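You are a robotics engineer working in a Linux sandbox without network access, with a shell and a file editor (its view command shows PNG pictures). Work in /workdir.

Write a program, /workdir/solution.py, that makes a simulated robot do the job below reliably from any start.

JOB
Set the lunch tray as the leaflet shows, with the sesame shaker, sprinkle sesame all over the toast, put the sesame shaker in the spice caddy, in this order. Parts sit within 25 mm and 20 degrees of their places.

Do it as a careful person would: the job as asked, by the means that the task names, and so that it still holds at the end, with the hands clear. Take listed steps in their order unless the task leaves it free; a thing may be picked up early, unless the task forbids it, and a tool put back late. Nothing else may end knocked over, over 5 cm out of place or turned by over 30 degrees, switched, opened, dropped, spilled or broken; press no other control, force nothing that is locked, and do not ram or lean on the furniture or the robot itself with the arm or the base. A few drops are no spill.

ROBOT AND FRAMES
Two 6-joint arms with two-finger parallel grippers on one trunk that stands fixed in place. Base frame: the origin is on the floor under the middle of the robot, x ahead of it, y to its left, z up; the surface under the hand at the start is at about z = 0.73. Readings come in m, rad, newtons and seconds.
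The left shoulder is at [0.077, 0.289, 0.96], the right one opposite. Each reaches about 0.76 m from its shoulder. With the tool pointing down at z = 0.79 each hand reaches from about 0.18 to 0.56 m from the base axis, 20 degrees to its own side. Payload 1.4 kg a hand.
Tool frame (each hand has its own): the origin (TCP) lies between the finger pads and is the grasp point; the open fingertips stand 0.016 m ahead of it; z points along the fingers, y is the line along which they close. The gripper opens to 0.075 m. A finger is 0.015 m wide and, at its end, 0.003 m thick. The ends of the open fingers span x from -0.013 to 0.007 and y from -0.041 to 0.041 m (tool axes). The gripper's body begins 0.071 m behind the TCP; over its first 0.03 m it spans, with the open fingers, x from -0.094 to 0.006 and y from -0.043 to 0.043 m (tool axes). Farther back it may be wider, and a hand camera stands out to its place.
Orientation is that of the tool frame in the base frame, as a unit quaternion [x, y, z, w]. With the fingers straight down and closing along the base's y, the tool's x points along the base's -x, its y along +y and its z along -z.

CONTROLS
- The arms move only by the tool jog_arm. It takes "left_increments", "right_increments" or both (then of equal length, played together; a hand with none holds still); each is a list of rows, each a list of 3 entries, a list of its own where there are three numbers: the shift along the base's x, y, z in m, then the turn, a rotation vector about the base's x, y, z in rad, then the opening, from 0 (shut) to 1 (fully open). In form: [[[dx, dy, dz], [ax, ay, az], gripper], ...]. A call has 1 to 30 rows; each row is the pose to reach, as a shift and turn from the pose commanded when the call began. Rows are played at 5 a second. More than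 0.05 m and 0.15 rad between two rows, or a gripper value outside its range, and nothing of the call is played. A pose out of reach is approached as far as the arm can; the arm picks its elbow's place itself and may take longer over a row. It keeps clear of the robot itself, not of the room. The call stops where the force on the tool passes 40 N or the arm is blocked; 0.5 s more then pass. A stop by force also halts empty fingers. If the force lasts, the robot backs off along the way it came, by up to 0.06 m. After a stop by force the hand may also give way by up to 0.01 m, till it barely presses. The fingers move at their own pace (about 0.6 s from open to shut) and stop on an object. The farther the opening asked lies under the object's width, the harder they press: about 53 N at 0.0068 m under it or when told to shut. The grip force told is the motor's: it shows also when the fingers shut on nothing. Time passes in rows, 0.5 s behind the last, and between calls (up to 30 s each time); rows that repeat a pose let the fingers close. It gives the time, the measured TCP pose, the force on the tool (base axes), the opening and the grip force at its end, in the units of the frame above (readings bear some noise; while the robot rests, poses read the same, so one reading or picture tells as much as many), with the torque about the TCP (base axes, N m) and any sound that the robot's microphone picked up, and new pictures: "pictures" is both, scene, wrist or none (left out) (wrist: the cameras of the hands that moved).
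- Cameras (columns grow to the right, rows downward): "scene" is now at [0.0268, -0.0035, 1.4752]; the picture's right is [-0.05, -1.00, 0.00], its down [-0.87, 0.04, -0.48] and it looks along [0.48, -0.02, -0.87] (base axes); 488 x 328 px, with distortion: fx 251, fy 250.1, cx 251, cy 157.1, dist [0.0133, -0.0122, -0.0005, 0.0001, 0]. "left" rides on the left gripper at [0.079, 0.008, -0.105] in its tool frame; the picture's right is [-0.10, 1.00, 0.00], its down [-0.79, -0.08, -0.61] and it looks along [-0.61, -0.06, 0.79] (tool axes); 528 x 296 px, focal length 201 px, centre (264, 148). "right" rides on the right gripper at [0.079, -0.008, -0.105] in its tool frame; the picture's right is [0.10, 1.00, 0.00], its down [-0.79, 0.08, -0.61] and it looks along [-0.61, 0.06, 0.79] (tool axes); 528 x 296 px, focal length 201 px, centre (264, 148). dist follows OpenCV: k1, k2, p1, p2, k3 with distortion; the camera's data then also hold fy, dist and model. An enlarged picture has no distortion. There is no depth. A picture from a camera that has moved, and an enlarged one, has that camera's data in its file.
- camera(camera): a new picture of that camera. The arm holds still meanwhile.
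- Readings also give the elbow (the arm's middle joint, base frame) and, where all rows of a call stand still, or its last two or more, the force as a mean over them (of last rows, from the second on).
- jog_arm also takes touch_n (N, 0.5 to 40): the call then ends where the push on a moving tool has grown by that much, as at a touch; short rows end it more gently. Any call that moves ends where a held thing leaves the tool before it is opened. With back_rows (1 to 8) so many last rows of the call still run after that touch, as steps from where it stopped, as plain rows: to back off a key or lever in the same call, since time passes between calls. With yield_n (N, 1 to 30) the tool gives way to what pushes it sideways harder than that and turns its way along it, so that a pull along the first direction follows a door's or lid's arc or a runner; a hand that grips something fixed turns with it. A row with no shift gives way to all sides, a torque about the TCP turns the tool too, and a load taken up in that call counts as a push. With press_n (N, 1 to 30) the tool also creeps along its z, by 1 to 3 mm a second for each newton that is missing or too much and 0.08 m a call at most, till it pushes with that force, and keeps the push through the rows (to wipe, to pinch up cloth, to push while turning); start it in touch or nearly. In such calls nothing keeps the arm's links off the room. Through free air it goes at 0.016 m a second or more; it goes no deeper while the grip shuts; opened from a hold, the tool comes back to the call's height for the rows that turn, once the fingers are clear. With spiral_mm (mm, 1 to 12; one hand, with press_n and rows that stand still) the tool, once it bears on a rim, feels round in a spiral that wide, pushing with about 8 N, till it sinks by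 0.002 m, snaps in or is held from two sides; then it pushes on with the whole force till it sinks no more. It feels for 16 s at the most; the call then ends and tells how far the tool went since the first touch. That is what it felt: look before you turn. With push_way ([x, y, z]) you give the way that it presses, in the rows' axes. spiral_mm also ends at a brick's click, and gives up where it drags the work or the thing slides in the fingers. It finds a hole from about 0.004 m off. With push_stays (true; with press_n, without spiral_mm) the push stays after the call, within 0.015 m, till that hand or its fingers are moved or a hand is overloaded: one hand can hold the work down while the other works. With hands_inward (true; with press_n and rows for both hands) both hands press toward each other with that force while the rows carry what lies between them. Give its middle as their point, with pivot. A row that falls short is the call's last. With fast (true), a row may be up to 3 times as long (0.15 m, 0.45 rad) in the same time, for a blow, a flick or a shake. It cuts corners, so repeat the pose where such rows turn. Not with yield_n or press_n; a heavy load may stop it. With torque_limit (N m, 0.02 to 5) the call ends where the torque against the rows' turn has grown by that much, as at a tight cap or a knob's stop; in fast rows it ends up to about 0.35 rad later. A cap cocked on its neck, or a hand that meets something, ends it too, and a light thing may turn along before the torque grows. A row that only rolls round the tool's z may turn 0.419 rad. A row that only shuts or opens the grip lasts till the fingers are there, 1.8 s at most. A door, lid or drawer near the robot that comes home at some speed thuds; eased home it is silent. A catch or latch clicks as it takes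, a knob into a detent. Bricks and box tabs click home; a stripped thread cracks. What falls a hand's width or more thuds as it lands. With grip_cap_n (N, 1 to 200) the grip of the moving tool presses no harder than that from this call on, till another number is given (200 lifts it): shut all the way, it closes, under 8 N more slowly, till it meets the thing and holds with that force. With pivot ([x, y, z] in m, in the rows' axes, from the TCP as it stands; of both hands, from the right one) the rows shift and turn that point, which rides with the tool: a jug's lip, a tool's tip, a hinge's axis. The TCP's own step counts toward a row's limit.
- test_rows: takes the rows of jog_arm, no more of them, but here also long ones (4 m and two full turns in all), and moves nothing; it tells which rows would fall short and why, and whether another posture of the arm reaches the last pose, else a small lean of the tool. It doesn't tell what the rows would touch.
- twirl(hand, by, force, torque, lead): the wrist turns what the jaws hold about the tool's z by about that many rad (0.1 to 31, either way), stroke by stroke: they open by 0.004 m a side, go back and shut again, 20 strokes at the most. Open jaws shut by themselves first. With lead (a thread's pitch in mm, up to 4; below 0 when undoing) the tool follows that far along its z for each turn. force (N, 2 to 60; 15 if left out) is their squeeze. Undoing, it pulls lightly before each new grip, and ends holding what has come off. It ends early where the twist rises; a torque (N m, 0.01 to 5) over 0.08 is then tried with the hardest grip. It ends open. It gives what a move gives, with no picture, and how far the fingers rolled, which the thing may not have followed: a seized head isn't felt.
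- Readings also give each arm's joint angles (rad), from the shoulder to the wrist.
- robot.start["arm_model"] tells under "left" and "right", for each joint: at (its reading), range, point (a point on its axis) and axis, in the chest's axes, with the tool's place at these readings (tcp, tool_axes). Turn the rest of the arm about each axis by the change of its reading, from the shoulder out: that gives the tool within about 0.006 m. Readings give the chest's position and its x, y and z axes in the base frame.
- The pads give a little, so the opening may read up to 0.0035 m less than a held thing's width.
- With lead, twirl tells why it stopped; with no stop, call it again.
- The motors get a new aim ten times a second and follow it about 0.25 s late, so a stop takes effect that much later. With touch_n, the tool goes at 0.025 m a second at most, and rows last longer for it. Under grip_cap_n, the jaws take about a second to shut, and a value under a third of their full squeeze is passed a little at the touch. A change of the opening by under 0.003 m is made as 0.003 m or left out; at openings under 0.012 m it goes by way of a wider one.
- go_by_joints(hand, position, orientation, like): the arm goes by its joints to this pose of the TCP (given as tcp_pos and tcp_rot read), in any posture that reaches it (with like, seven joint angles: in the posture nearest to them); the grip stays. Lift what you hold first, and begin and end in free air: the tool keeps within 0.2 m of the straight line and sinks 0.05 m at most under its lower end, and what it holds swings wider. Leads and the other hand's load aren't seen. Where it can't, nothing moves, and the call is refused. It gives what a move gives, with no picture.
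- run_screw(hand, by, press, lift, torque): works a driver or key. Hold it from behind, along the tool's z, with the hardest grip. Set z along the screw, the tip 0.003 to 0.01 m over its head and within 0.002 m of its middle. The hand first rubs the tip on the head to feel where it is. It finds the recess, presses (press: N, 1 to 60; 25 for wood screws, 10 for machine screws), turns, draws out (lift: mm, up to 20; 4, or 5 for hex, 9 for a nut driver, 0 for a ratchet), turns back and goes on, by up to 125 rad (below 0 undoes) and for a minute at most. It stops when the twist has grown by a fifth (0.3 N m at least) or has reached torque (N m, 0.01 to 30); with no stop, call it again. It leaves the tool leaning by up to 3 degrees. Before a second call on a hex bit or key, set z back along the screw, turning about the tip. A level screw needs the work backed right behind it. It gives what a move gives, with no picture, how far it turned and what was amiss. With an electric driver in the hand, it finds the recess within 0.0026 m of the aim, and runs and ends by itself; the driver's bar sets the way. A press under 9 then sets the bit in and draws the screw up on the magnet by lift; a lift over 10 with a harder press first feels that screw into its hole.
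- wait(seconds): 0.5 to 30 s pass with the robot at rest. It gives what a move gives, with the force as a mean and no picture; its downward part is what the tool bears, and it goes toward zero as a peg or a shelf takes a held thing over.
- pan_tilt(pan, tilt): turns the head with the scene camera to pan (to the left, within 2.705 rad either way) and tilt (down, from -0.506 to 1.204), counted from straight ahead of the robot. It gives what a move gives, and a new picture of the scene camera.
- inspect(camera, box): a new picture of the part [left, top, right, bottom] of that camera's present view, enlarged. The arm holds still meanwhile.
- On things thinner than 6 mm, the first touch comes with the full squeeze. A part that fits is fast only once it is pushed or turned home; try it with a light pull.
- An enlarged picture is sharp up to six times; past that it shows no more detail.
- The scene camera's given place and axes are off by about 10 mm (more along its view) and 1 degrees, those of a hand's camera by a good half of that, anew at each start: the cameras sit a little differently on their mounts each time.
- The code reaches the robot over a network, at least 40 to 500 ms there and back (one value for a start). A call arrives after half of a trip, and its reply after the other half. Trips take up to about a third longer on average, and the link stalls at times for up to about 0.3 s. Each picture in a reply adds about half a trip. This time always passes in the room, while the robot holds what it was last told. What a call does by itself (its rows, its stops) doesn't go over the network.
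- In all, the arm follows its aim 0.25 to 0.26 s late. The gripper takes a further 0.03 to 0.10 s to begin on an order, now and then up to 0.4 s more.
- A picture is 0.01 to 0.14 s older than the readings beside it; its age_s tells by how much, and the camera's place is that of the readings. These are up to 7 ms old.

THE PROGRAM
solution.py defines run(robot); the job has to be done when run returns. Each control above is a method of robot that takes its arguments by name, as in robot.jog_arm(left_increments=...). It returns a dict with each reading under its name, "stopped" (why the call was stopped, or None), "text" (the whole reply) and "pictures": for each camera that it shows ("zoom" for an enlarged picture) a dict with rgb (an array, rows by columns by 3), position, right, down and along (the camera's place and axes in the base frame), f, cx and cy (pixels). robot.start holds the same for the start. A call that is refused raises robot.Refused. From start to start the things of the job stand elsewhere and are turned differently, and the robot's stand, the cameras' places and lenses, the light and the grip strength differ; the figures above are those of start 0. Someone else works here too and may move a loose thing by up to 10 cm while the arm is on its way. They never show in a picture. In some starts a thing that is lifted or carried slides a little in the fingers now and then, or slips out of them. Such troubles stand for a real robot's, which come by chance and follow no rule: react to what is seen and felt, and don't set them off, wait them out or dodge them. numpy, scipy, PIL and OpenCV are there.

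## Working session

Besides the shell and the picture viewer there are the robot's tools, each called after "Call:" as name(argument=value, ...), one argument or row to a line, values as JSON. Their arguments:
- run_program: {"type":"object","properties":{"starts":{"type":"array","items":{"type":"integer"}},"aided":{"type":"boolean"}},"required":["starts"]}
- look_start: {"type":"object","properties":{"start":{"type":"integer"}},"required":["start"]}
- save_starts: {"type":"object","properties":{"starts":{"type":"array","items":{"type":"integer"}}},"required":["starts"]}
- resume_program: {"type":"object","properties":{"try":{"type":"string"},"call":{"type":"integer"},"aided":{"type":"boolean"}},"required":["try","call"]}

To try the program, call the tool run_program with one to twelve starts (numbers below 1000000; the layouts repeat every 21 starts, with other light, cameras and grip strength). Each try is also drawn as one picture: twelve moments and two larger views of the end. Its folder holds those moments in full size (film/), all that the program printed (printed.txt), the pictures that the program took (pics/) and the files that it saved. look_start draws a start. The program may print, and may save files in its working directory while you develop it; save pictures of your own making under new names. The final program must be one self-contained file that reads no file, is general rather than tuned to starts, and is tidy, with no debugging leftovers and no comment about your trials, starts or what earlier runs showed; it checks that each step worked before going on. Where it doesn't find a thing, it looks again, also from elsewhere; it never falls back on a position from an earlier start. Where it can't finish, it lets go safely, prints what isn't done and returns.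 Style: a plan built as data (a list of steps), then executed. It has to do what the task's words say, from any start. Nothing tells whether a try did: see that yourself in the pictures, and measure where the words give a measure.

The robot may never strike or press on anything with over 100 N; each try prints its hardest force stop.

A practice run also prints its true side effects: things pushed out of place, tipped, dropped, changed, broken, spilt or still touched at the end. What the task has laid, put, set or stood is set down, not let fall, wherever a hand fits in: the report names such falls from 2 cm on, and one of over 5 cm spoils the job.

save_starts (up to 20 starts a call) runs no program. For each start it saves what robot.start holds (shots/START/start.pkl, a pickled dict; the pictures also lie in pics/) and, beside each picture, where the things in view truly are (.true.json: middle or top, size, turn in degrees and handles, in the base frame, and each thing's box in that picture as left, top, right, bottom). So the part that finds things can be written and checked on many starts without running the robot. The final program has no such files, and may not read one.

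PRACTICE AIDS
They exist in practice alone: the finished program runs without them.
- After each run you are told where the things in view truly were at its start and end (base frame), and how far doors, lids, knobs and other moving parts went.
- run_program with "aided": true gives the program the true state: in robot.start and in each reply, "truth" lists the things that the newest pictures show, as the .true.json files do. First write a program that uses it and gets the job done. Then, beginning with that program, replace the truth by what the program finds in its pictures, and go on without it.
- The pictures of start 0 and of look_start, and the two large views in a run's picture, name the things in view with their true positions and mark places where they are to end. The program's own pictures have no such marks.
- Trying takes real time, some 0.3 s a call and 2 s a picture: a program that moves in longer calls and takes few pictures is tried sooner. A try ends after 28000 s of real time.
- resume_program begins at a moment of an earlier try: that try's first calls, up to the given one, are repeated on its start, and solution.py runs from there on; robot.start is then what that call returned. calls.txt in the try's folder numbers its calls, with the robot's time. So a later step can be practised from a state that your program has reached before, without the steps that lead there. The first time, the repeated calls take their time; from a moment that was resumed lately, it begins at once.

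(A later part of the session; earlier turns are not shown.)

```bash
cd /workdir; cat src/e_motion.py src/g_world.py
```

```text
# ---------------------------------------------------------------- one arm

BACKLASH = np.array([0.0007, 0.0035, 0.002, 0.012, 0.009, 0.010])
FLEX = np.array([0.0, 0.0, 0.0, 0.14, 0.21, 0.0])
# What may be wrong with the readings: the arm's stand, the tool, each joint's zero, each joint's passing play.
ERROR_SPREAD = np.array([0.015, 0.015, 0.012, 0.012, 0.012, 0.02] + [0.002] * 3 + [0.007] * 3
                        + [0.002, 0.002, 0.004, 0.04, 0.025, 0.035] + [0.002, 0.002, 0.001, 0.004, 0.004, 0.006])
STAND, TOOL, ZERO, PLAY = (slice(k, k + 6) for k in range(0, 24, 6))
SPARE = 0.05


def joint_line(*stops):
    """Closely spaced joint angles from stop to stop."""
    parts = [np.linspace(a, b, int(abs(b - a).max() / 0.04) + 2) for a, b in zip(stops, stops[1:])]
    return np.vstack(parts)


class Arm:
    """Moves one arm in the frame of the scene camera, and learns from the hand's camera where it truly is."""

    def __init__(self, robot, hand):
        self.robot, self.hand = robot, hand
        self.errors, self.covariance = np.zeros(24), np.diag(ERROR_SPREAD ** 2)
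        self.slack, self.opening = np.zeros(6), OPENING
        self.gains, self.calibrated = np.ones(3), False
        self.held = self.grip = None
        self.q = np.zeros(6)
        self.read(robot.start)
        self.lens = View(robot.start["pictures"][hand])
        self.mount = inverse(chain(hand, self.q)[0]) @ self.lens.given

    def read(self, reply):
        q = np.delete(reply[self.hand + "_joint angles"], 2)
        keep = np.ones(24)
        keep[PLAY] = np.exp(-np.linalg.norm(q - self.q) / 1.0)
        self.errors = self.errors * keep
        self.covariance = self.covariance * np.outer(keep, keep) + np.diag((1 - keep ** 2) * ERROR_SPREAD ** 2)
        self.q, self.width, self.squeeze = q, reply[self.hand + "_width"], reply[self.hand + "_grip_force"]
        return reply

    def feels(self, name, least=0.0):
        """Whether the fingers press on something as wide as the named thing."""
        width = HOLDS[name].width
        return self.squeeze >= least and max(width - 0.007, 0.4 * width) < self.width < width + 0.006

    def model(self, q, errors):
        """The true stand, joint offsets and tool offset under these errors."""
        tool, points, axes = chain(self.hand, q)
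        lever = (points[..., 4, :] + tool[..., :3, 3])[..., None, :] / 2 - points
        offsets = errors[ZERO] + errors[PLAY] + FLEX * np.sum(np.cross(lever, -UP) * axes, -1)
        base = frame(shoulder(self.hand))
        return nudged(base, errors[STAND]) @ inverse(base), offsets, nudged(frame(), errors[TOOL])

    def tool_at(self, q, errors=None):
        stand, offsets, tip = self.model(q, self.errors if errors is None else errors)
        return stand @ chain(self.hand, q + offsets)[0] @ tip

    @property
    def tool(self):
        return self.tool_at(self.q)

    def joints(self, tools):
        """The joint readings that bring the tool to these true poses, and the room left to the limits."""
        stand, _, tip = self.model(self.q, self.errors)
        q, room = joints_for(self.hand, inverse(stand) @ tools @ inverse(tip))
        q = q - self.model(q, self.errors)[1]
        return q, np.minimum(room, np.minimum(q - JOINT_LOW, JOINT_HIGH - q).min(-1))

    def links(self, q):
        """The true tool poses, and the points and axes of the joints."""
        stand, offsets, tip = self.model(q, self.errors)
        tools, points, axes = chain(self.hand, q + offsets)
        return stand @ tools @ tip, apply(stand, points), axes

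    def camera(self):
        """Where the hand's camera should be, that pose's covariance, and how it changes with the errors."""
        pose = self.tool @ self.mount
        slopes = np.array([gap(pose, self.tool_at(self.q, self.errors + 1e-4 * e) @ self.mount) / 1e-4
                           for e in np.eye(24)]).T
        return pose, slopes @ self.covariance @ slopes.T, slopes

    def learn(self, found, information):
        """Takes in the camera's pose that a picture gave, fitted with camera() as its prior."""
        expected, spread, slopes = self.camera()
        gain = self.covariance @ slopes.T @ np.linalg.inv(spread)
        left = np.linalg.inv(np.linalg.inv(spread) + information)
        self.errors = self.errors + gain @ gap(expected, found)
        self.covariance = self.covariance - gain @ (spread - left) @ gain.T

    def play(self, joints, rests=2, **options):
        """One call through these joint angles, with the joints' backlash taken up."""
        start, last, rows = chain(self.hand, self.q + BACKLASH * self.slack)[0], self.q, []
        for q in joints:
            self.slack, last = np.clip(self.slack + (q - last) / 0.003, -1, 1), q
            step = gap(start, chain(self.hand, q + BACKLASH * self.slack)[0])
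            rows.append([step[:3].tolist(), step[3:].tolist(), self.opening / OPENING])
        try:
            reply = self.read(self.robot.jog_arm(**{self.hand + "_increments": rows + rows[-1:] * rests}, **options))
        except self.robot.Refused as refusal:
            raise Trouble(f"a move was refused: {refusal}")
        if self.held and not self.feels(self.held, 0.4 * bool(reply["stopped"])):
            name, self.held = self.held, None
            raise Trouble(f"the {name} slipped out of the fingers")
        if "out of reach" in reply["text"] or reply["stopped"] and "grip_cap_n" not in options:
            raise Trouble(f"the {self.hand} arm was stopped: {reply['stopped'] or 'out of reach'}")
        return reply

    def follow(self, path, speed=0.04):
        """Along closely spaced joint angles, setting off and stopping gently; speed is in metres per row."""
        path = np.vstack([self.q, path])
        tools = chain(self.hand, path)[0]
        steps = np.maximum(np.linalg.norm(np.diff(tools[:, :3, 3], axis=0), axis=1),
                           0.35 * np.linalg.norm(rotvec(tools[1:, :3, :3] @ inverse(tools[:-1])[:, :3, :3]), axis=1))
        along = np.r_[0, np.cumsum(steps + 1e-9)]
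        calls = int(along[-1] / (17 * speed)) + 1
        share = np.linspace(0, 1, int(1.5 * along[-1] / calls / speed) + 3)[1:]
        for k in range(calls):
            stations = (k + share ** 2 * (3 - 2 * share)) * along[-1] / calls
            self.play(np.transpose([np.interp(stations, along, q) for q in path.T]), rests=2 * (k == calls - 1))

    def reach(self, tool, speed=0.015, within=0.0015):
        """Straight to a true pose nearby, going after what is left of the way."""
        q, room = self.joints(tool)
        if room < 0:
            raise Trouble("a pose is out of reach")
        for _ in range(3):
            self.follow(joint_line(self.q, q), speed)
            if np.linalg.norm(gap(self.tool, tool) * [1, 1, 1, 0.08, 0.08, 0.04]) < within:
                break

    def fingers(self, opening, force=200):
        self.opening = float(np.clip(opening, 0, OPENING))
        self.play([self.q], rests=1 if opening else 7, grip_cap_n=force)

    def box_round(self, point, width):
        """The part of the hand's picture, that many pixels wide, that shows a point."""
        self.lens.pose = self.tool @ self.mount
        half = self.lens.size * width / self.lens.size[0] / 2
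        middle = np.clip(self.lens.project(point), half, self.lens.size - half)
        return np.r_[middle - half, middle + half].astype(int).tolist()

    def view(self, box=None):
        """What the hand's camera sees, all of it or enlarged, with the hand itself blocked out."""
        reply = self.robot.inspect(camera=self.hand, box=box) if box else self.robot.camera(camera=self.hand)
        view = View(reply["pictures"]["zoom" if box else self.hand], self.gains, self.mount)
        margin = int(view.f / 70) + 1
        for side, k in product((-1, 1), range(len(FINGER) - 1)):
            view.block(finger_corners(self.width, side)[4 * k:4 * k + 8], margin)
        view.block(BODY_CORNERS, margin)
        view.pose = self.tool @ self.mount
        return view


# ---------------------------------------------------------------- knowing where things are

HEAD = (-0.08, 1.0)
TABLE_LOW, TABLE_HIGH = np.array([0.15, -0.74]), np.array([0.88, 0.62])
SEARCH_ORDER = ("tray", "leaflet", "plate", "toast", "bowl", "milk", "jelly", "mandarin", "salad", "spoon", "straw",
                "caddy", "shaker")
STANDS = {"spoon": ("rest", 0.012), "straw": ("holder", 0.005)}
ROBOT_POINTS = grid(np.linspace(-0.1, 0.16, 6), np.linspace(-0.44, 0.44, 30), [0.03, 0.128])


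class World:
    """The poses of the things, kept up to date from the scene camera and the hands' cameras."""

    def __init__(self, robot):
        self.robot = robot
        self.arms = [Arm(robot, hand) for hand in SIDE]
        self.poses = {"robot": frame([0, 0, TABLE])}
        self.missing, self.taken = set(SEARCH_ORDER), set()
        self.eye = self.gains = self.boxes = self.lens = None
        self.rounds = 0

    def shaped(self):
        """The things whose outlines can be fitted."""
        unfit = ("leaflet", "toast", *riders("milk", self.poses)) if "straw" not in [arm.held for arm in self.arms] else (
            "leaflet", "toast")
        return {name: pose for name, pose in self.poses.items() if name in SHAPES and name not in unfit}

    def put(self, name, pose):
        """Records a thing's pose, and that of what rides on it or holds it."""
        for rider in riders(name, self.poses):
            self.poses[rider] = pose @ inverse(self.poses[name]) @ self.poses[rider]
        if name in STANDS and name not in self.taken:
            self.poses[STANDS[name][0]] = pose
        self.poses[name] = pose

    def scene_view(self):
        """The table in one sharp picture, with the robot blocked out."""
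        if self.boxes is None:
            whole = self.lens = View(self.robot.pan_tilt(pan=HEAD[0], tilt=HEAD[1])["pictures"]["scene"])
            width, height = (whole.size * 0.35).astype(int)
            top = int(np.clip(whole.project([0.93, 0, TABLE])[1], 0, whole.size[1] - 2 * height))
            self.boxes = [[int(u), v, int(u + width), int(v + height)] for v in (top, int(top + height - 4))
                          for u in np.linspace(0, whole.size[0] - width, 3)]
        picture = stitch([self.robot.inspect(camera="scene", box=box)["pictures"]["zoom"] for box in self.boxes])
        if self.gains is None:
            self.gains = white_balance(picture)
        view = View(picture, self.gains, self.eye)
        view.blocked = cv2.dilate((picture["rgb"].max(2) == 0).astype(np.float32), np.ones((5, 5)))
        view.block(apply(self.poses["robot"], ROBOT_POINTS), 10)
        cube = grid([-0.05, 0.05], [-0.05, 0.05], [-0.05, 0.05])
        for arm in self.arms:
            tool, joints, _ = arm.links(arm.q)
            stations = np.vstack([joints[1:5], tool[:3, 3]])
            for a, b in zip(stations, stations[1:]):
                view.block(np.vstack([a + cube, b + cube]))
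        return view

    def find(self, view, name):
        """A thing's pose in a view, sought where it was and then on the whole table; None if it isn't there."""
        if name == "straw" and "straw" in self.taken and "milk" in self.poses and sticks_out(view, self.poses["milk"]):
            return shifted(self.poses["milk"], SEAT * UP)
        regions = [(TABLE_LOW, TABLE_HIGH)]
        if name == "toast":
            regions = [self.poses["plate"][:2, 3] + [[-0.015], [0.015]]] if "plate" in self.poses else []
        elif name in self.poses:
            regions.insert(0, self.poses[name][:2, 3] + [[-0.14], [0.14]])
        lift = STANDS[name][1] if name in STANDS and name not in self.taken else 0.0
        yaws = np.arange(-2.2, -0.9, 0.025) if name == "leaflet" else None
        for low, high in regions:
            score, pose = detect(view, name, low, high, TABLE + lift, yaws)
            if score > SHAPES[name].needs:
                if name not in ("tray", "caddy", "leaflet"):
                    pose[2, 3] = floor_under(pose[:3, 3], self.poses) + lift
                if name == "tray":
                    facing = yaw_of(self.poses[name]) if name in self.poses else np.radians(-125)
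                    pose[:3, :3] = about(2, facing + wrap(yaw_of(pose) - facing, np.pi))
                return pose
        return None

    def scan(self, view, names, camera=None):
        """Finds the named things in a view and fits them to their outlines."""
        blocked, found = view.blocked, []
        for name in SEARCH_ORDER:
            pose = self.find(view, name) if name in names else None
            if pose is not None:
                self.put(name, pose)
                found.append(name)
            if (pose is not None or name not in names and name in self.poses) and name not in ("tray", "plate"):
                body = "plate" if name == "toast" else name
                view.block(apply(self.poses[body], SHAPES[body].points), 0)
        view.blocked = blocked
        spreads = {name: looseness(0.008, 0, 0, 0.1 * bool(SHAPES[name].period)) for name in found if name in self.shaped()}
        if spreads:
            poses, _, _ = fit(view, self.shaped(), spreads, camera)
            for name in spreads:
                self.put(name, poses[name])
        self.missing = (self.missing | set(names)) - set(found)

    def survey(self):
        """Parks the empty hands and finds everything anew."""
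        for arm in self.arms:
            if not arm.held:
                self.park(arm)
        view = self.scene_view()
        if self.eye is None:
            self.scan(view, SEARCH_ORDER, (view.given, looseness(0.001, 0.015, 0.02, 0.001)))
            self.eye = self.lens.pose = view.pose
        self.scan(view, [name for name in SEARCH_ORDER if name not in [arm.held for arm in self.arms]])

    def require(self, name):
        """Makes sure that a thing has been found, with the hands' cameras if the scene camera doesn't show it."""
        if name in self.missing:
            raise Trouble(f"the {name} isn't found")

    def bare_spots(self):
        """Which of the toast's spots show too few seeds."""
        if not self.rounds:
            return np.ones(len(TOAST_SPOTS), bool)
        toast, cell = self.poses["toast"], 0.0006
        middle = self.lens.project(toast[:3, 3] + 0.02 * UP)
        box = np.r_[middle - [51, 34], middle + [51, 34]].astype(int).tolist()
        view = View(self.robot.inspect(camera="scene", box=box)["pictures"]["zoom"], self.gains, self.eye)
        corner = toast[:2, 3] - 0.1
        plan = view.plan_view(view.rgb, toast[2, 3] + 0.02, corner, (334, 334), cell)
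        seeds = specks(plan) * cell + corner
        counts = np.array([np.sum(np.linalg.norm(seeds - spot[:2], axis=1) < 0.017) for spot in apply(toast, TOAST_SPOTS)])
        return counts < 15

    def park(self, arm):
        goal = joints_for(arm.hand, frame([0.10, 0.62 * SIDE[arm.hand], 0.94], about(2, 1.45 * SIDE[arm.hand]) @ DOWN))[0]
        if abs(goal - arm.q).max() > 0.15:
            arm.follow(joint_line(*route(arm, goal, self.poses, arm.width)))

    def hand_view(self, arm, box=None):
        view = arm.view(box)
        view.block(apply(self.poses["robot"], ROBOT_POINTS), 4)
        return view

    def look(self, arm, target=None):
        """Fits the hand's camera and the things that it sees to each other; tells how well each was seen."""
        view = self.hand_view(arm)
        expected, spread, _ = arm.camera()
        if arm.held:
            self.put(arm.held, arm.tool @ inverse(arm.grip))
        poses = self.shaped()
        spreads = {name: looseness(0.005 if name in (target, "caddy") else 0.002, 0.0005, 0.003,
                                   0.03 * bool(SHAPES[name].period))
                   for name in poses if name != arm.held and name not in self.missing}
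        spreads["tray"] = looseness(0.001, 0.0005, 0.002, 0.005)
        doubt = np.sqrt(np.trace(spread[3:, 3:]))
        if doubt > 0.02:
            align(view, {name: poses[name] for name in spreads}, min(2.5 * doubt, 0.16))
        poses, seen, information = fit(view, poses, spreads, (expected, spread))
        if target in seen and seen[target][1] > 10 and seen[target][0] < 0.3:
            raise Trouble(f"the {target} isn't where it was")
        arm.learn(view.pose, information)
        for name in spreads:
            if seen[name][0] > 0.5:
                self.put(name, poses[name])
        if arm.held:
            seen[arm.held] = self.feel(arm, view)
        return seen

    def feel(self, arm, view):
        """Fits the held thing's pose in the hand."""
        name, pose = arm.held, arm.tool @ inverse(arm.grip)
        lever = arm.tool[:3, 3] - pose[:3, 3]
        spread = looseness(0.003, 0.002, 0.08, 0.05 * bool(SHAPES[name].period or HOLDS[name].flare), lever)
        poses, seen, _ = fit(view, {name: pose}, {name: spread}, reaches=(12, 8, 5, 3, 2, 2))
        if seen[name][0] > 0.4:
            arm.grip = inverse(poses[name]) @ arm.tool
        self.put(name, arm.tool @ inverse(arm.grip))
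        return seen[name]

    def calibrate(self, arm):
        """Finds the camera's place on the hand from the fingertips, then the arm's errors from views of the tray."""
        side, middle = SIDE[arm.hand], self.poses["tray"][:3, 3]
        spot = np.array([np.clip(middle[0] - 0.03, 0.29, 0.42), middle[1] + 0.05 * side, 0.90])
        arm.opening, mount = OPENING, None
        for roll, tilt in ((0.0, 0.0), (-0.9, -0.25), (0.6, -0.3)):
            goal = arm.joints(frame(spot, about(2, side * roll) @ about(1, tilt) @ DOWN))[0]
            arm.follow(joint_line(*route(arm, goal, self.poses, OPENING)))
            if mount is None:
                reply = self.robot.inspect(camera=arm.hand, box=[158, 60, 370, 179])
                arm.gains = white_balance(reply["pictures"]["zoom"])
                mount = fit_mount(View(reply["pictures"]["zoom"], arm.gains), chain(arm.hand, arm.q)[0], arm.width)
                arm.mount = arm.mount if mount is None else mount
            self.look(arm)
        arm.calibrated = True
        self.poses["robot"] = arm.model(arm.q, arm.errors)[0] @ frame([0, 0, TABLE])
```

```bash
cd /workdir; cat src/f_plan.py
```

```text
# ---------------------------------------------------------------- keeping clear

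SAFE_HEIGHT = TABLE + 0.15
PAD_X = -0.001


def finger_points(width):
    levels = [0.016, 0.006, -0.004, -0.02, -0.035, -0.05, -0.066, -0.085]
    x0, x1, thick = (np.interp(np.negative(levels), -FINGER[:, 0], column) for column in FINGER.T[1:])
    return np.array([[x, side * (width / 2 + t), z] for z, a, b, t in zip(levels, x0, x1, thick)
                     for x in np.linspace(a, b, int((b - a) / 0.018) + 2) for side in (-1, 1)])


def hand_balls(arm, q):
    """Centres and radii of balls round the gripper's body, its camera, the wrist and the forearm."""
    tools, joints, axes = arm.links(q)
    body = grid([-0.078, -0.055, -0.031, -0.008], [-0.028, 0.0, 0.028], [-0.088])
    stalk = [[0.025, 0, -0.112], [0.05, 0, -0.112], [0.087, 0.008 * SIDE[arm.hand], -0.115], [-0.044, 0, -0.125]]
    links = np.stack([joints[:, 4], joints[:, 4] + 0.05 * SIDE[arm.hand] * axes[:, 4], joints[:, 3],
                      0.7 * joints[:, 3] + 0.3 * joints[:, 2]], 1)
    radii = np.r_[[0.023] * len(body), 0.018, 0.018, 0.027, 0.042, 0.052, 0.042, 0.052, 0.05]
    return np.concatenate([apply(tools, np.vstack([body, stalk])), links], 1), radii


def thing_points(name):
    """Points round the foot and the top of a thing, in its own frame."""
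    if name == "straw":
        return grid([0.0], [0.0], [0.0, 0.03, 0.06])
    rings = [oblong(s.half_x, s.half_y, s.corner, z, s.x) for s in SOLIDS[name] for z in (0.0, s.top)]
    return np.unique(np.vstack(rings).round(4), axis=0)


def offsets(points, poses, near):
    """For each solid: which of the points are near it, how far they are beside it, and how far above it."""
    for name, pose in poses.items():
        local = (points - pose[:3, 3]).astype(np.float32) @ pose[:3, :3].astype(np.float32)
        for s in SOLIDS[name]:
            x, y, above = abs(local[:, 0] - s.x) - s.half_x, abs(local[:, 1] - s.y) - s.half_y, local[:, 2] - s.top
            which = np.flatnonzero((x < near) & (y < near) & (above < near))
            x, y = x[which] + s.corner, y[which] + s.corner
            beside = np.hypot(np.maximum(x, 0), np.maximum(y, 0)) + np.minimum(np.maximum(x, y), 0) - s.corner
            yield which, abs(beside + s.wall / 2) - s.wall / 2 if s.wall else beside, above[which]


def clearance(points, poses, radii=0.0, most=0.03):
    """The least distance between each set of balls (sets x balls x 3) and the table or any thing."""
    flat = points.reshape(-1, 3)
    distance = flat[:, 2] - TABLE
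    for which, beside, above in offsets(flat, poses, most + np.max(radii)):
        distance[which] = np.minimum(distance[which], np.maximum(beside, above))
    return np.minimum((distance.reshape(points.shape[:-1]) - radii).min(-1), most)


def rise_needed(points, poses, radii=0.0, margin=0.012):
    """How far each set of balls has to rise to pass over everything with a margin."""
    flat, room = points.reshape(-1, 3), np.broadcast_to(radii, points.shape[:-1]).ravel() + margin
    rise = TABLE + room - flat[:, 2]
    for which, beside, above in offsets(flat, poses, room.max() + 0.05):
        rise[which] = np.maximum(rise[which], np.where(beside < room[which], room[which] - above, -1.0))
    return rise.reshape(points.shape[:-1]).max(-1)


def hand_clearance(arm, q, width, poses, touching=None):
    """The hand's clearance at these joint angles; only its fingers may come to the thing that it is touching."""
    others = {name: pose for name, pose in poses.items() if name != touching}
    fingers = apply(arm.tool_at(q), finger_points(width))
    centres, radii = hand_balls(arm, q)
    return np.minimum(clearance(fingers + 0.006 * UP, others), clearance(centres, poses, radii))


# ---------------------------------------------------------------- routes

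def way_back(tools):
    """The shift that draws each hand back and raises it by 1."""
    way = UP - 2 * tools[..., :3, 2] * (tools[..., 2:3, 2] < -0.3)
    return way / way[..., 2:]


def raised(arm, q, height=SAFE_HEIGHT, inward=0.0):
    """Joint angles with the hand drawn back till all of it is over that height, as far as the joints allow."""
    tool = arm.tool_at(q)
    centres, radii = hand_balls(arm, q[None])
    rise = max(height - min(tool[2, 3] - 0.02, (centres[0, :, 2] - radii).min()), 0.0)
    out = unit((tool[:3, 3] - shoulder(arm.hand)) * [1, 1, 0])
    q = arm.joints(shifted(tool, rise * way_back(tool) - inward * out))[0]
    return np.clip(q, JOINT_LOW + [0.1, 0.1, 0.5, 0.1, 0.1, 0.1], JOINT_HIGH - 0.1)


def route(arm, goal, poses, width):
    """Stops that take the empty hand up, across and down to the goal's joint angles without touching anything."""
    best = (np.inf, None)
    for extra, pull_first, pull_last in product((0.0, 0.05), (0.0, 0.08, 0.2), (0.0, 0.08, 0.2)):
        first = [raised(arm, arm.q, SAFE_HEIGHT + extra * (k > 0), pull_first * (k > 0)) for k in range(2)]
        last = [raised(arm, goal, SAFE_HEIGHT + extra * (k < 1), pull_last * (k < 1)) for k in range(2)]
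        stops = [arm.q, *first, *last, goal]
        room = hand_clearance(arm, joint_line(*stops[1:-1]), width, poses).min()
        cost = abs(np.diff(stops, axis=0)).max(1).sum() - 200 * room
        if room > 0.004 and cost < best[0]:
            best = (cost, stops)
        if room >= 0.03:
            break
    if best[1] is None:
        raise Trouble("no clear way for the hand")
    return best[1]


def carry_route(arm, name, grip, start, goal, poses):
    """Joint angles that carry an upright thing from over start to over goal as low as the things between allow.

    Returns the cost, the joint angles and the heights over start and goal; None where there is no such way.
    """
    t = np.linspace(0, 1, 41)
    chord = goal[:3, 3] - start[:3, 3]
    side = np.cross(UP, chord) / (np.linalg.norm(chord[:2]) + 1e-6)
    spin = wrap(yaw_of(goal) - yaw_of(start))
    ways = [(0.0, 0.0)] + [(size * sign, size * sign * skew) for size in (0.05, 0.1, 0.17) for sign in (-1, 1)
                           for skew in (0.0, -0.6, 0.6)]
    carried = np.vstack([thing_points(name), apply(grip, finger_points(HOLDS[name].width))])
    best = None
    for angle, (bow, skew) in product((spin, spin - 2 * np.pi * np.sign(spin)), ways):
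        bulge = bow * np.sin(np.pi * t) + skew * np.sin(2 * np.pi * t)
        things = frame(start[:3, 3] + np.outer(t, chord) + np.outer(bulge, side), about(2, yaw_of(start) + t * angle))
        things[:, 2, 3] = TABLE
        q, room = arm.joints(shifted(things, 0.04 * UP) @ grip)
        if room.min() < -0.1:
            continue
        centres, radii = hand_balls(arm, q)
        rise = np.maximum(rise_needed(apply(things, carried), poses), rise_needed(centres - 0.04 * UP, poses, radii, 0.006))
        rise[[0, -1]] = np.maximum(rise[[0, -1]], np.array([start[2, 3], goal[2, 3]]) - TABLE + 0.012)
        length = np.linalg.norm(np.diff(things[:, :3, 3], axis=0), axis=1).sum() + 0.1 * abs(angle)
        rise = np.max(rise - 0.5 * np.maximum(abs(t[:, None] - t) * length - 0.02, 0), 1)
        q, room = arm.joints(shifted(things, np.outer(rise, UP)) @ grip)
        cost = 0.25 * length + 3 * rise.max() + 3 * rise.mean() + max(0.15 - room.min(), 0)
        if room.min() > SPARE / 2 and abs(np.diff(q, axis=0)).max() < 0.4 and (best is None or cost < best[0]):
            best = (cost, q, TABLE + rise[[0, -1]])
    return best


# ---------------------------------------------------------------- grips

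TILTS = np.radians([0, 12, -12, 24, -24, 34, -34, 42, -42, 50, -50, 56, -56])


def grips_for(name, leans=None):
    """Tool poses in the thing's frame, and what each costs for not being square to it."""
    hold, grips, costs = HOLDS[name], [], []
    for point, lean, tilt, flip in product(hold.points, leans or hold.leans, TILTS, (0.0, np.pi)):
        square = about(0, lean - hold.flare)
        rotation = square @ about(1, tilt) @ about(2, flip) @ DOWN
        lowest = max(((square.T @ rotation) @ [x, 0, FINGER[0, 0]])[2] for x in FINGER[0, 1:3])
        centre = ((square.T @ rotation) @ [PAD_X, 0, FINGER[0, 0]])[2]
        reach = hold.depth + (centre - lowest) * (hold.depth < 0.005)
        tip = point + reach * (square @ -UP if hold.flare or hold.depth < 0.005 else rotation[:, 2])
        grips.append(frame(tip - rotation @ [PAD_X, 0, FINGER[0, 0]], rotation))
        costs.append(0.5 * tilt ** 2 + 2 * abs(lean) + 10 * np.linalg.norm(np.subtract(point, hold.points[0])))
    return np.array(grips), np.array(costs)


def spins_of(name):
    return frame(rotation=about(2, np.arange(HOLDS[name].spins) * 2 * np.pi / HOLDS[name].spins))


def standoff(name, thing, tools):
    """The tool poses drawn back from a grip till the fingertips are clear over the thing."""
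    rise = thing[2, 3] + SOLIDS[name][0].top + 0.035 - tools[..., 2, 3]
    way = np.cross(tools[..., :3, 1], np.cross(UP, tools[..., :3, 1])) if HOLDS[name].width < 0.015 else way_back(tools)
    return shifted(tools, way * (rise / way[..., 2])[..., None])


def release_width(name):
    return min(max(HOLDS[name].width + 0.009, 0.013), HOLDS[name].opening)


def release_pose(name, thing, grips):
    """The tool poses that hold a thing at its place, or as little over it as keeps the fingertips off the floor."""
    lowest = apply(grips, finger_points(release_width(name)))[..., 2].min(-1)
    return shifted(thing @ grips, np.maximum(-lowest, 0)[..., None] * UP)


def grip_costs(arm, name, thing, tools, width, poses, spare=SPARE):
    """What it costs to come down to each tool pose at a thing, by the room to joint limits and to other things."""
    shape, tools = tools.shape[:-2], tools.reshape(-1, 4, 4)
    (q, room), (q_over, room_over) = arm.joints(tools), arm.joints(standoff(name, thing, tools))
    room = np.minimum(room, room_over)
    costs, able = np.full(len(tools), np.inf), np.flatnonzero(room > spare)
    if len(able):
        poses = dict(poses, **{name: thing})
        free = np.minimum(*[hand_clearance(arm, joints[able], width, poses, name) for joints in (q, q_over)])
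        costs[able] = np.where(free > 0.1 * spare - 0.003, 3 * ramp(free, 0.014, 0.0) ** 2 + 2 * ramp(room[able], 0.3, 0.0) ** 2, np.inf)
    return costs.reshape(shape)


def choose_grip(arms, name, start, goal, poses, further=None):
    """The cheapest (cost, arm, grip) that both takes the thing at start and sets it at goal; None if none does.

    further(arm, grip) is what a grip costs for the work between the two.
    """
    grips, costs = grips_for(name)
    spins, options = spins_of(name), []
    standing = {other: pose for other, pose in poses.items() if other != name}
    others = without(poses, name)
    for arm in arms:
        take = grip_costs(arm, name, start, start @ spins[:, None] @ grips, HOLDS[name].opening, standing)
        leave = grip_costs(arm, name, goal, release_pose(name, goal, spins[:, None] @ grips), release_width(name), others)
        yaws = np.arange(len(spins)) * 2 * np.pi / len(spins)
        turning = 0.15 * abs(wrap(yaw_of(goal) - yaw_of(start) + yaws - yaws[:, None]))
        total = take[:, None] + leave + turning[..., None] + costs
        for g in np.flatnonzero(np.isfinite(total).any((0, 1))) if further else []:
            total[..., g] += further(arm, grips[g])
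        for k in np.argsort(total, None)[np.arange(16) ** 2 % total.size]:
            i, j, g = np.unravel_index(k, total.shape)
            if np.isfinite(total[i, j, g]):
                options.append((total[i, j, g], arm, spins[i] @ grips[g], goal @ spins[j] @ inverse(spins[i])))
    for cost, arm, grip, end in sorted(options, key=lambda option: option[0]):
        way = carry_route(arm, name, grip, upright(start), end, others)
        if way:
            return cost + way[0], arm, grip
    return None


def free_spots(name, poses):
    """Points of the table and the tray where a thing can stand well clear of all else."""
    spots = grid(np.arange(0.24, 0.62, 0.02), np.arange(-0.56, 0.50, 0.02), [TABLE])
    spots[:, 2] = [floor_under(spot, poses) for spot in spots]
    radius = np.linalg.norm(thing_points(name)[:, :2], axis=1).max() + 0.016
    foot = lathe(*[(r, 0.003) for r in np.linspace(0, radius, 8)])[::3]
    return spots[clearance(spots[:, None] + foot, without(poses, name)) > 0.002]


def floor_under(point, poses):
    """The height of what a thing with its middle at that point stands on."""
    for name in ("caddy", "tray"):
        floor = SOLIDS[name][0]
        if name in poses and np.all(abs(apply(inverse(poses[name]), point)[:2]) < floor[:2]):
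            return TABLE + floor.top
    return TABLE


def spread_out(spots, count, spacing=0.05):
    """The first spots of a list that keep some distance from each other."""
    chosen = []
    for spot in spots:
        if len(chosen) < count and all(np.linalg.norm(spot - other) > spacing for other in chosen):
            chosen.append(spot)
    return chosen


def choose_relay(arms, name, goal, poses, further=None):
    """A free pose that one grip can bring the thing to, and another from there to its goal; None if there is none."""
    start, options = poses[name], []
    spots = free_spots(name, poses)
    spots = spots[np.argsort(np.linalg.norm(spots[:, :2] - (goal[:2, 3] + [0.36, -0.1]) / 2, axis=1))]
    yaws = yaw_of(start) + np.array([0.0, 0.5, -0.5] if SHAPES[name].period else [0.0])
    for spot, yaw in product(spread_out(spots, 40), yaws):
        pose = frame(spot, about(2, yaw))
        first = choose_grip(arms, name, start, pose, poses)
        second = first and choose_grip(arms, name, pose, goal, dict(without(poses, name), **{name: pose}), further)
        if second:
            options.append((first[0] + second[0], pose))
        if len(options) == 5:
            break
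    return min(options, key=lambda option: option[0])[1] if options else None


def sight_cost(arm, grip):
    """What a grip on the straw costs for the view that the hand's camera has of its tip."""
    camera = grip @ arm.mount
    tip = inverse(camera)[:3, 3]
    return (np.linalg.norm(camera[:2, 3]) / camera[2, 3]) ** 2 if -0.68 < tip[1] / tip[2] < -0.2 else np.inf


# ---------------------------------------------------------------- tipping the shaker

POUR_ANGLES = np.radians(np.linspace(0, 125, 11))
MOUTH = np.array([0.0, 0.0, 0.086])
SHAKER_POINTS = np.vstack([circle(0.021, 0.0, 8), circle(0.021, 0.055, 8), circle(0.012, 0.086, 4)])


def pour_poses(arm, grip, spots, poses, heading, spin):
    """The shaker's poses, as low as is clear: upright, tipping over the spots' middle, then tipped over each spot.

    It tips toward heading, turned by spin about its own axis; both are columns, with a row of poses for each entry.
    """
    angles = np.r_[POUR_ANGLES, [POUR_ANGLES[-1]] * len(spots)]
    mouths = np.vstack([[spots.mean(0)] * len(POUR_ANGLES), spots])
    rotations = about(2, heading) @ about(1, angles) @ about(2, spin)
    shakers = frame(mouths - rotations @ MOUTH, rotations)
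    q, room = arm.joints(shifted(shakers, 0.07 * UP) @ grip)
    shakers = shakers[(room.min(1) > 0) & (abs(np.diff(q, axis=1)).max((1, 2)) < 1.0)]
    if not len(shakers):
        return shakers
    flat = shakers.reshape(-1, 4, 4)
    carried = np.vstack([SHAKER_POINTS, apply(grip, finger_points(HOLDS["shaker"].width))])
    centres, radii = hand_balls(arm, arm.joints(flat @ grip)[0])
    rise = np.maximum(rise_needed(apply(flat, carried), poses, margin=0.022), rise_needed(centres, poses, radii, 0.014))
    return shifted(flat, np.outer(rise, UP)).reshape(shakers.shape)


def choose_pour(arm, grip, spots, poses):
    """The cheapest way to tip the shaker over the spots: its cost, and its row of pour_poses()."""
    turns = np.arange(24) * np.pi / 12
    heading, spin = (x.reshape(-1, 1) for x in np.meshgrid(turns, turns))
    shakers = pour_poses(arm, grip, spots, without(poses, "shaker"), heading, spin)
    if not len(shakers):
        return np.inf, None
    room = arm.joints(shakers @ grip)[1].min(1)
    fall = (shakers[..., :3, :3] @ MOUTH + shakers[..., :3, 3])[:, len(POUR_ANGLES):, 2] - spots[:, 2]
    costs = np.where(room > SPARE, 20 * (fall.max(1) + fall.mean(1)) + 2 * ramp(room, 0.3, 0.0) ** 2, np.inf)
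    return costs.min(), shakers[np.argmin(costs)]
```

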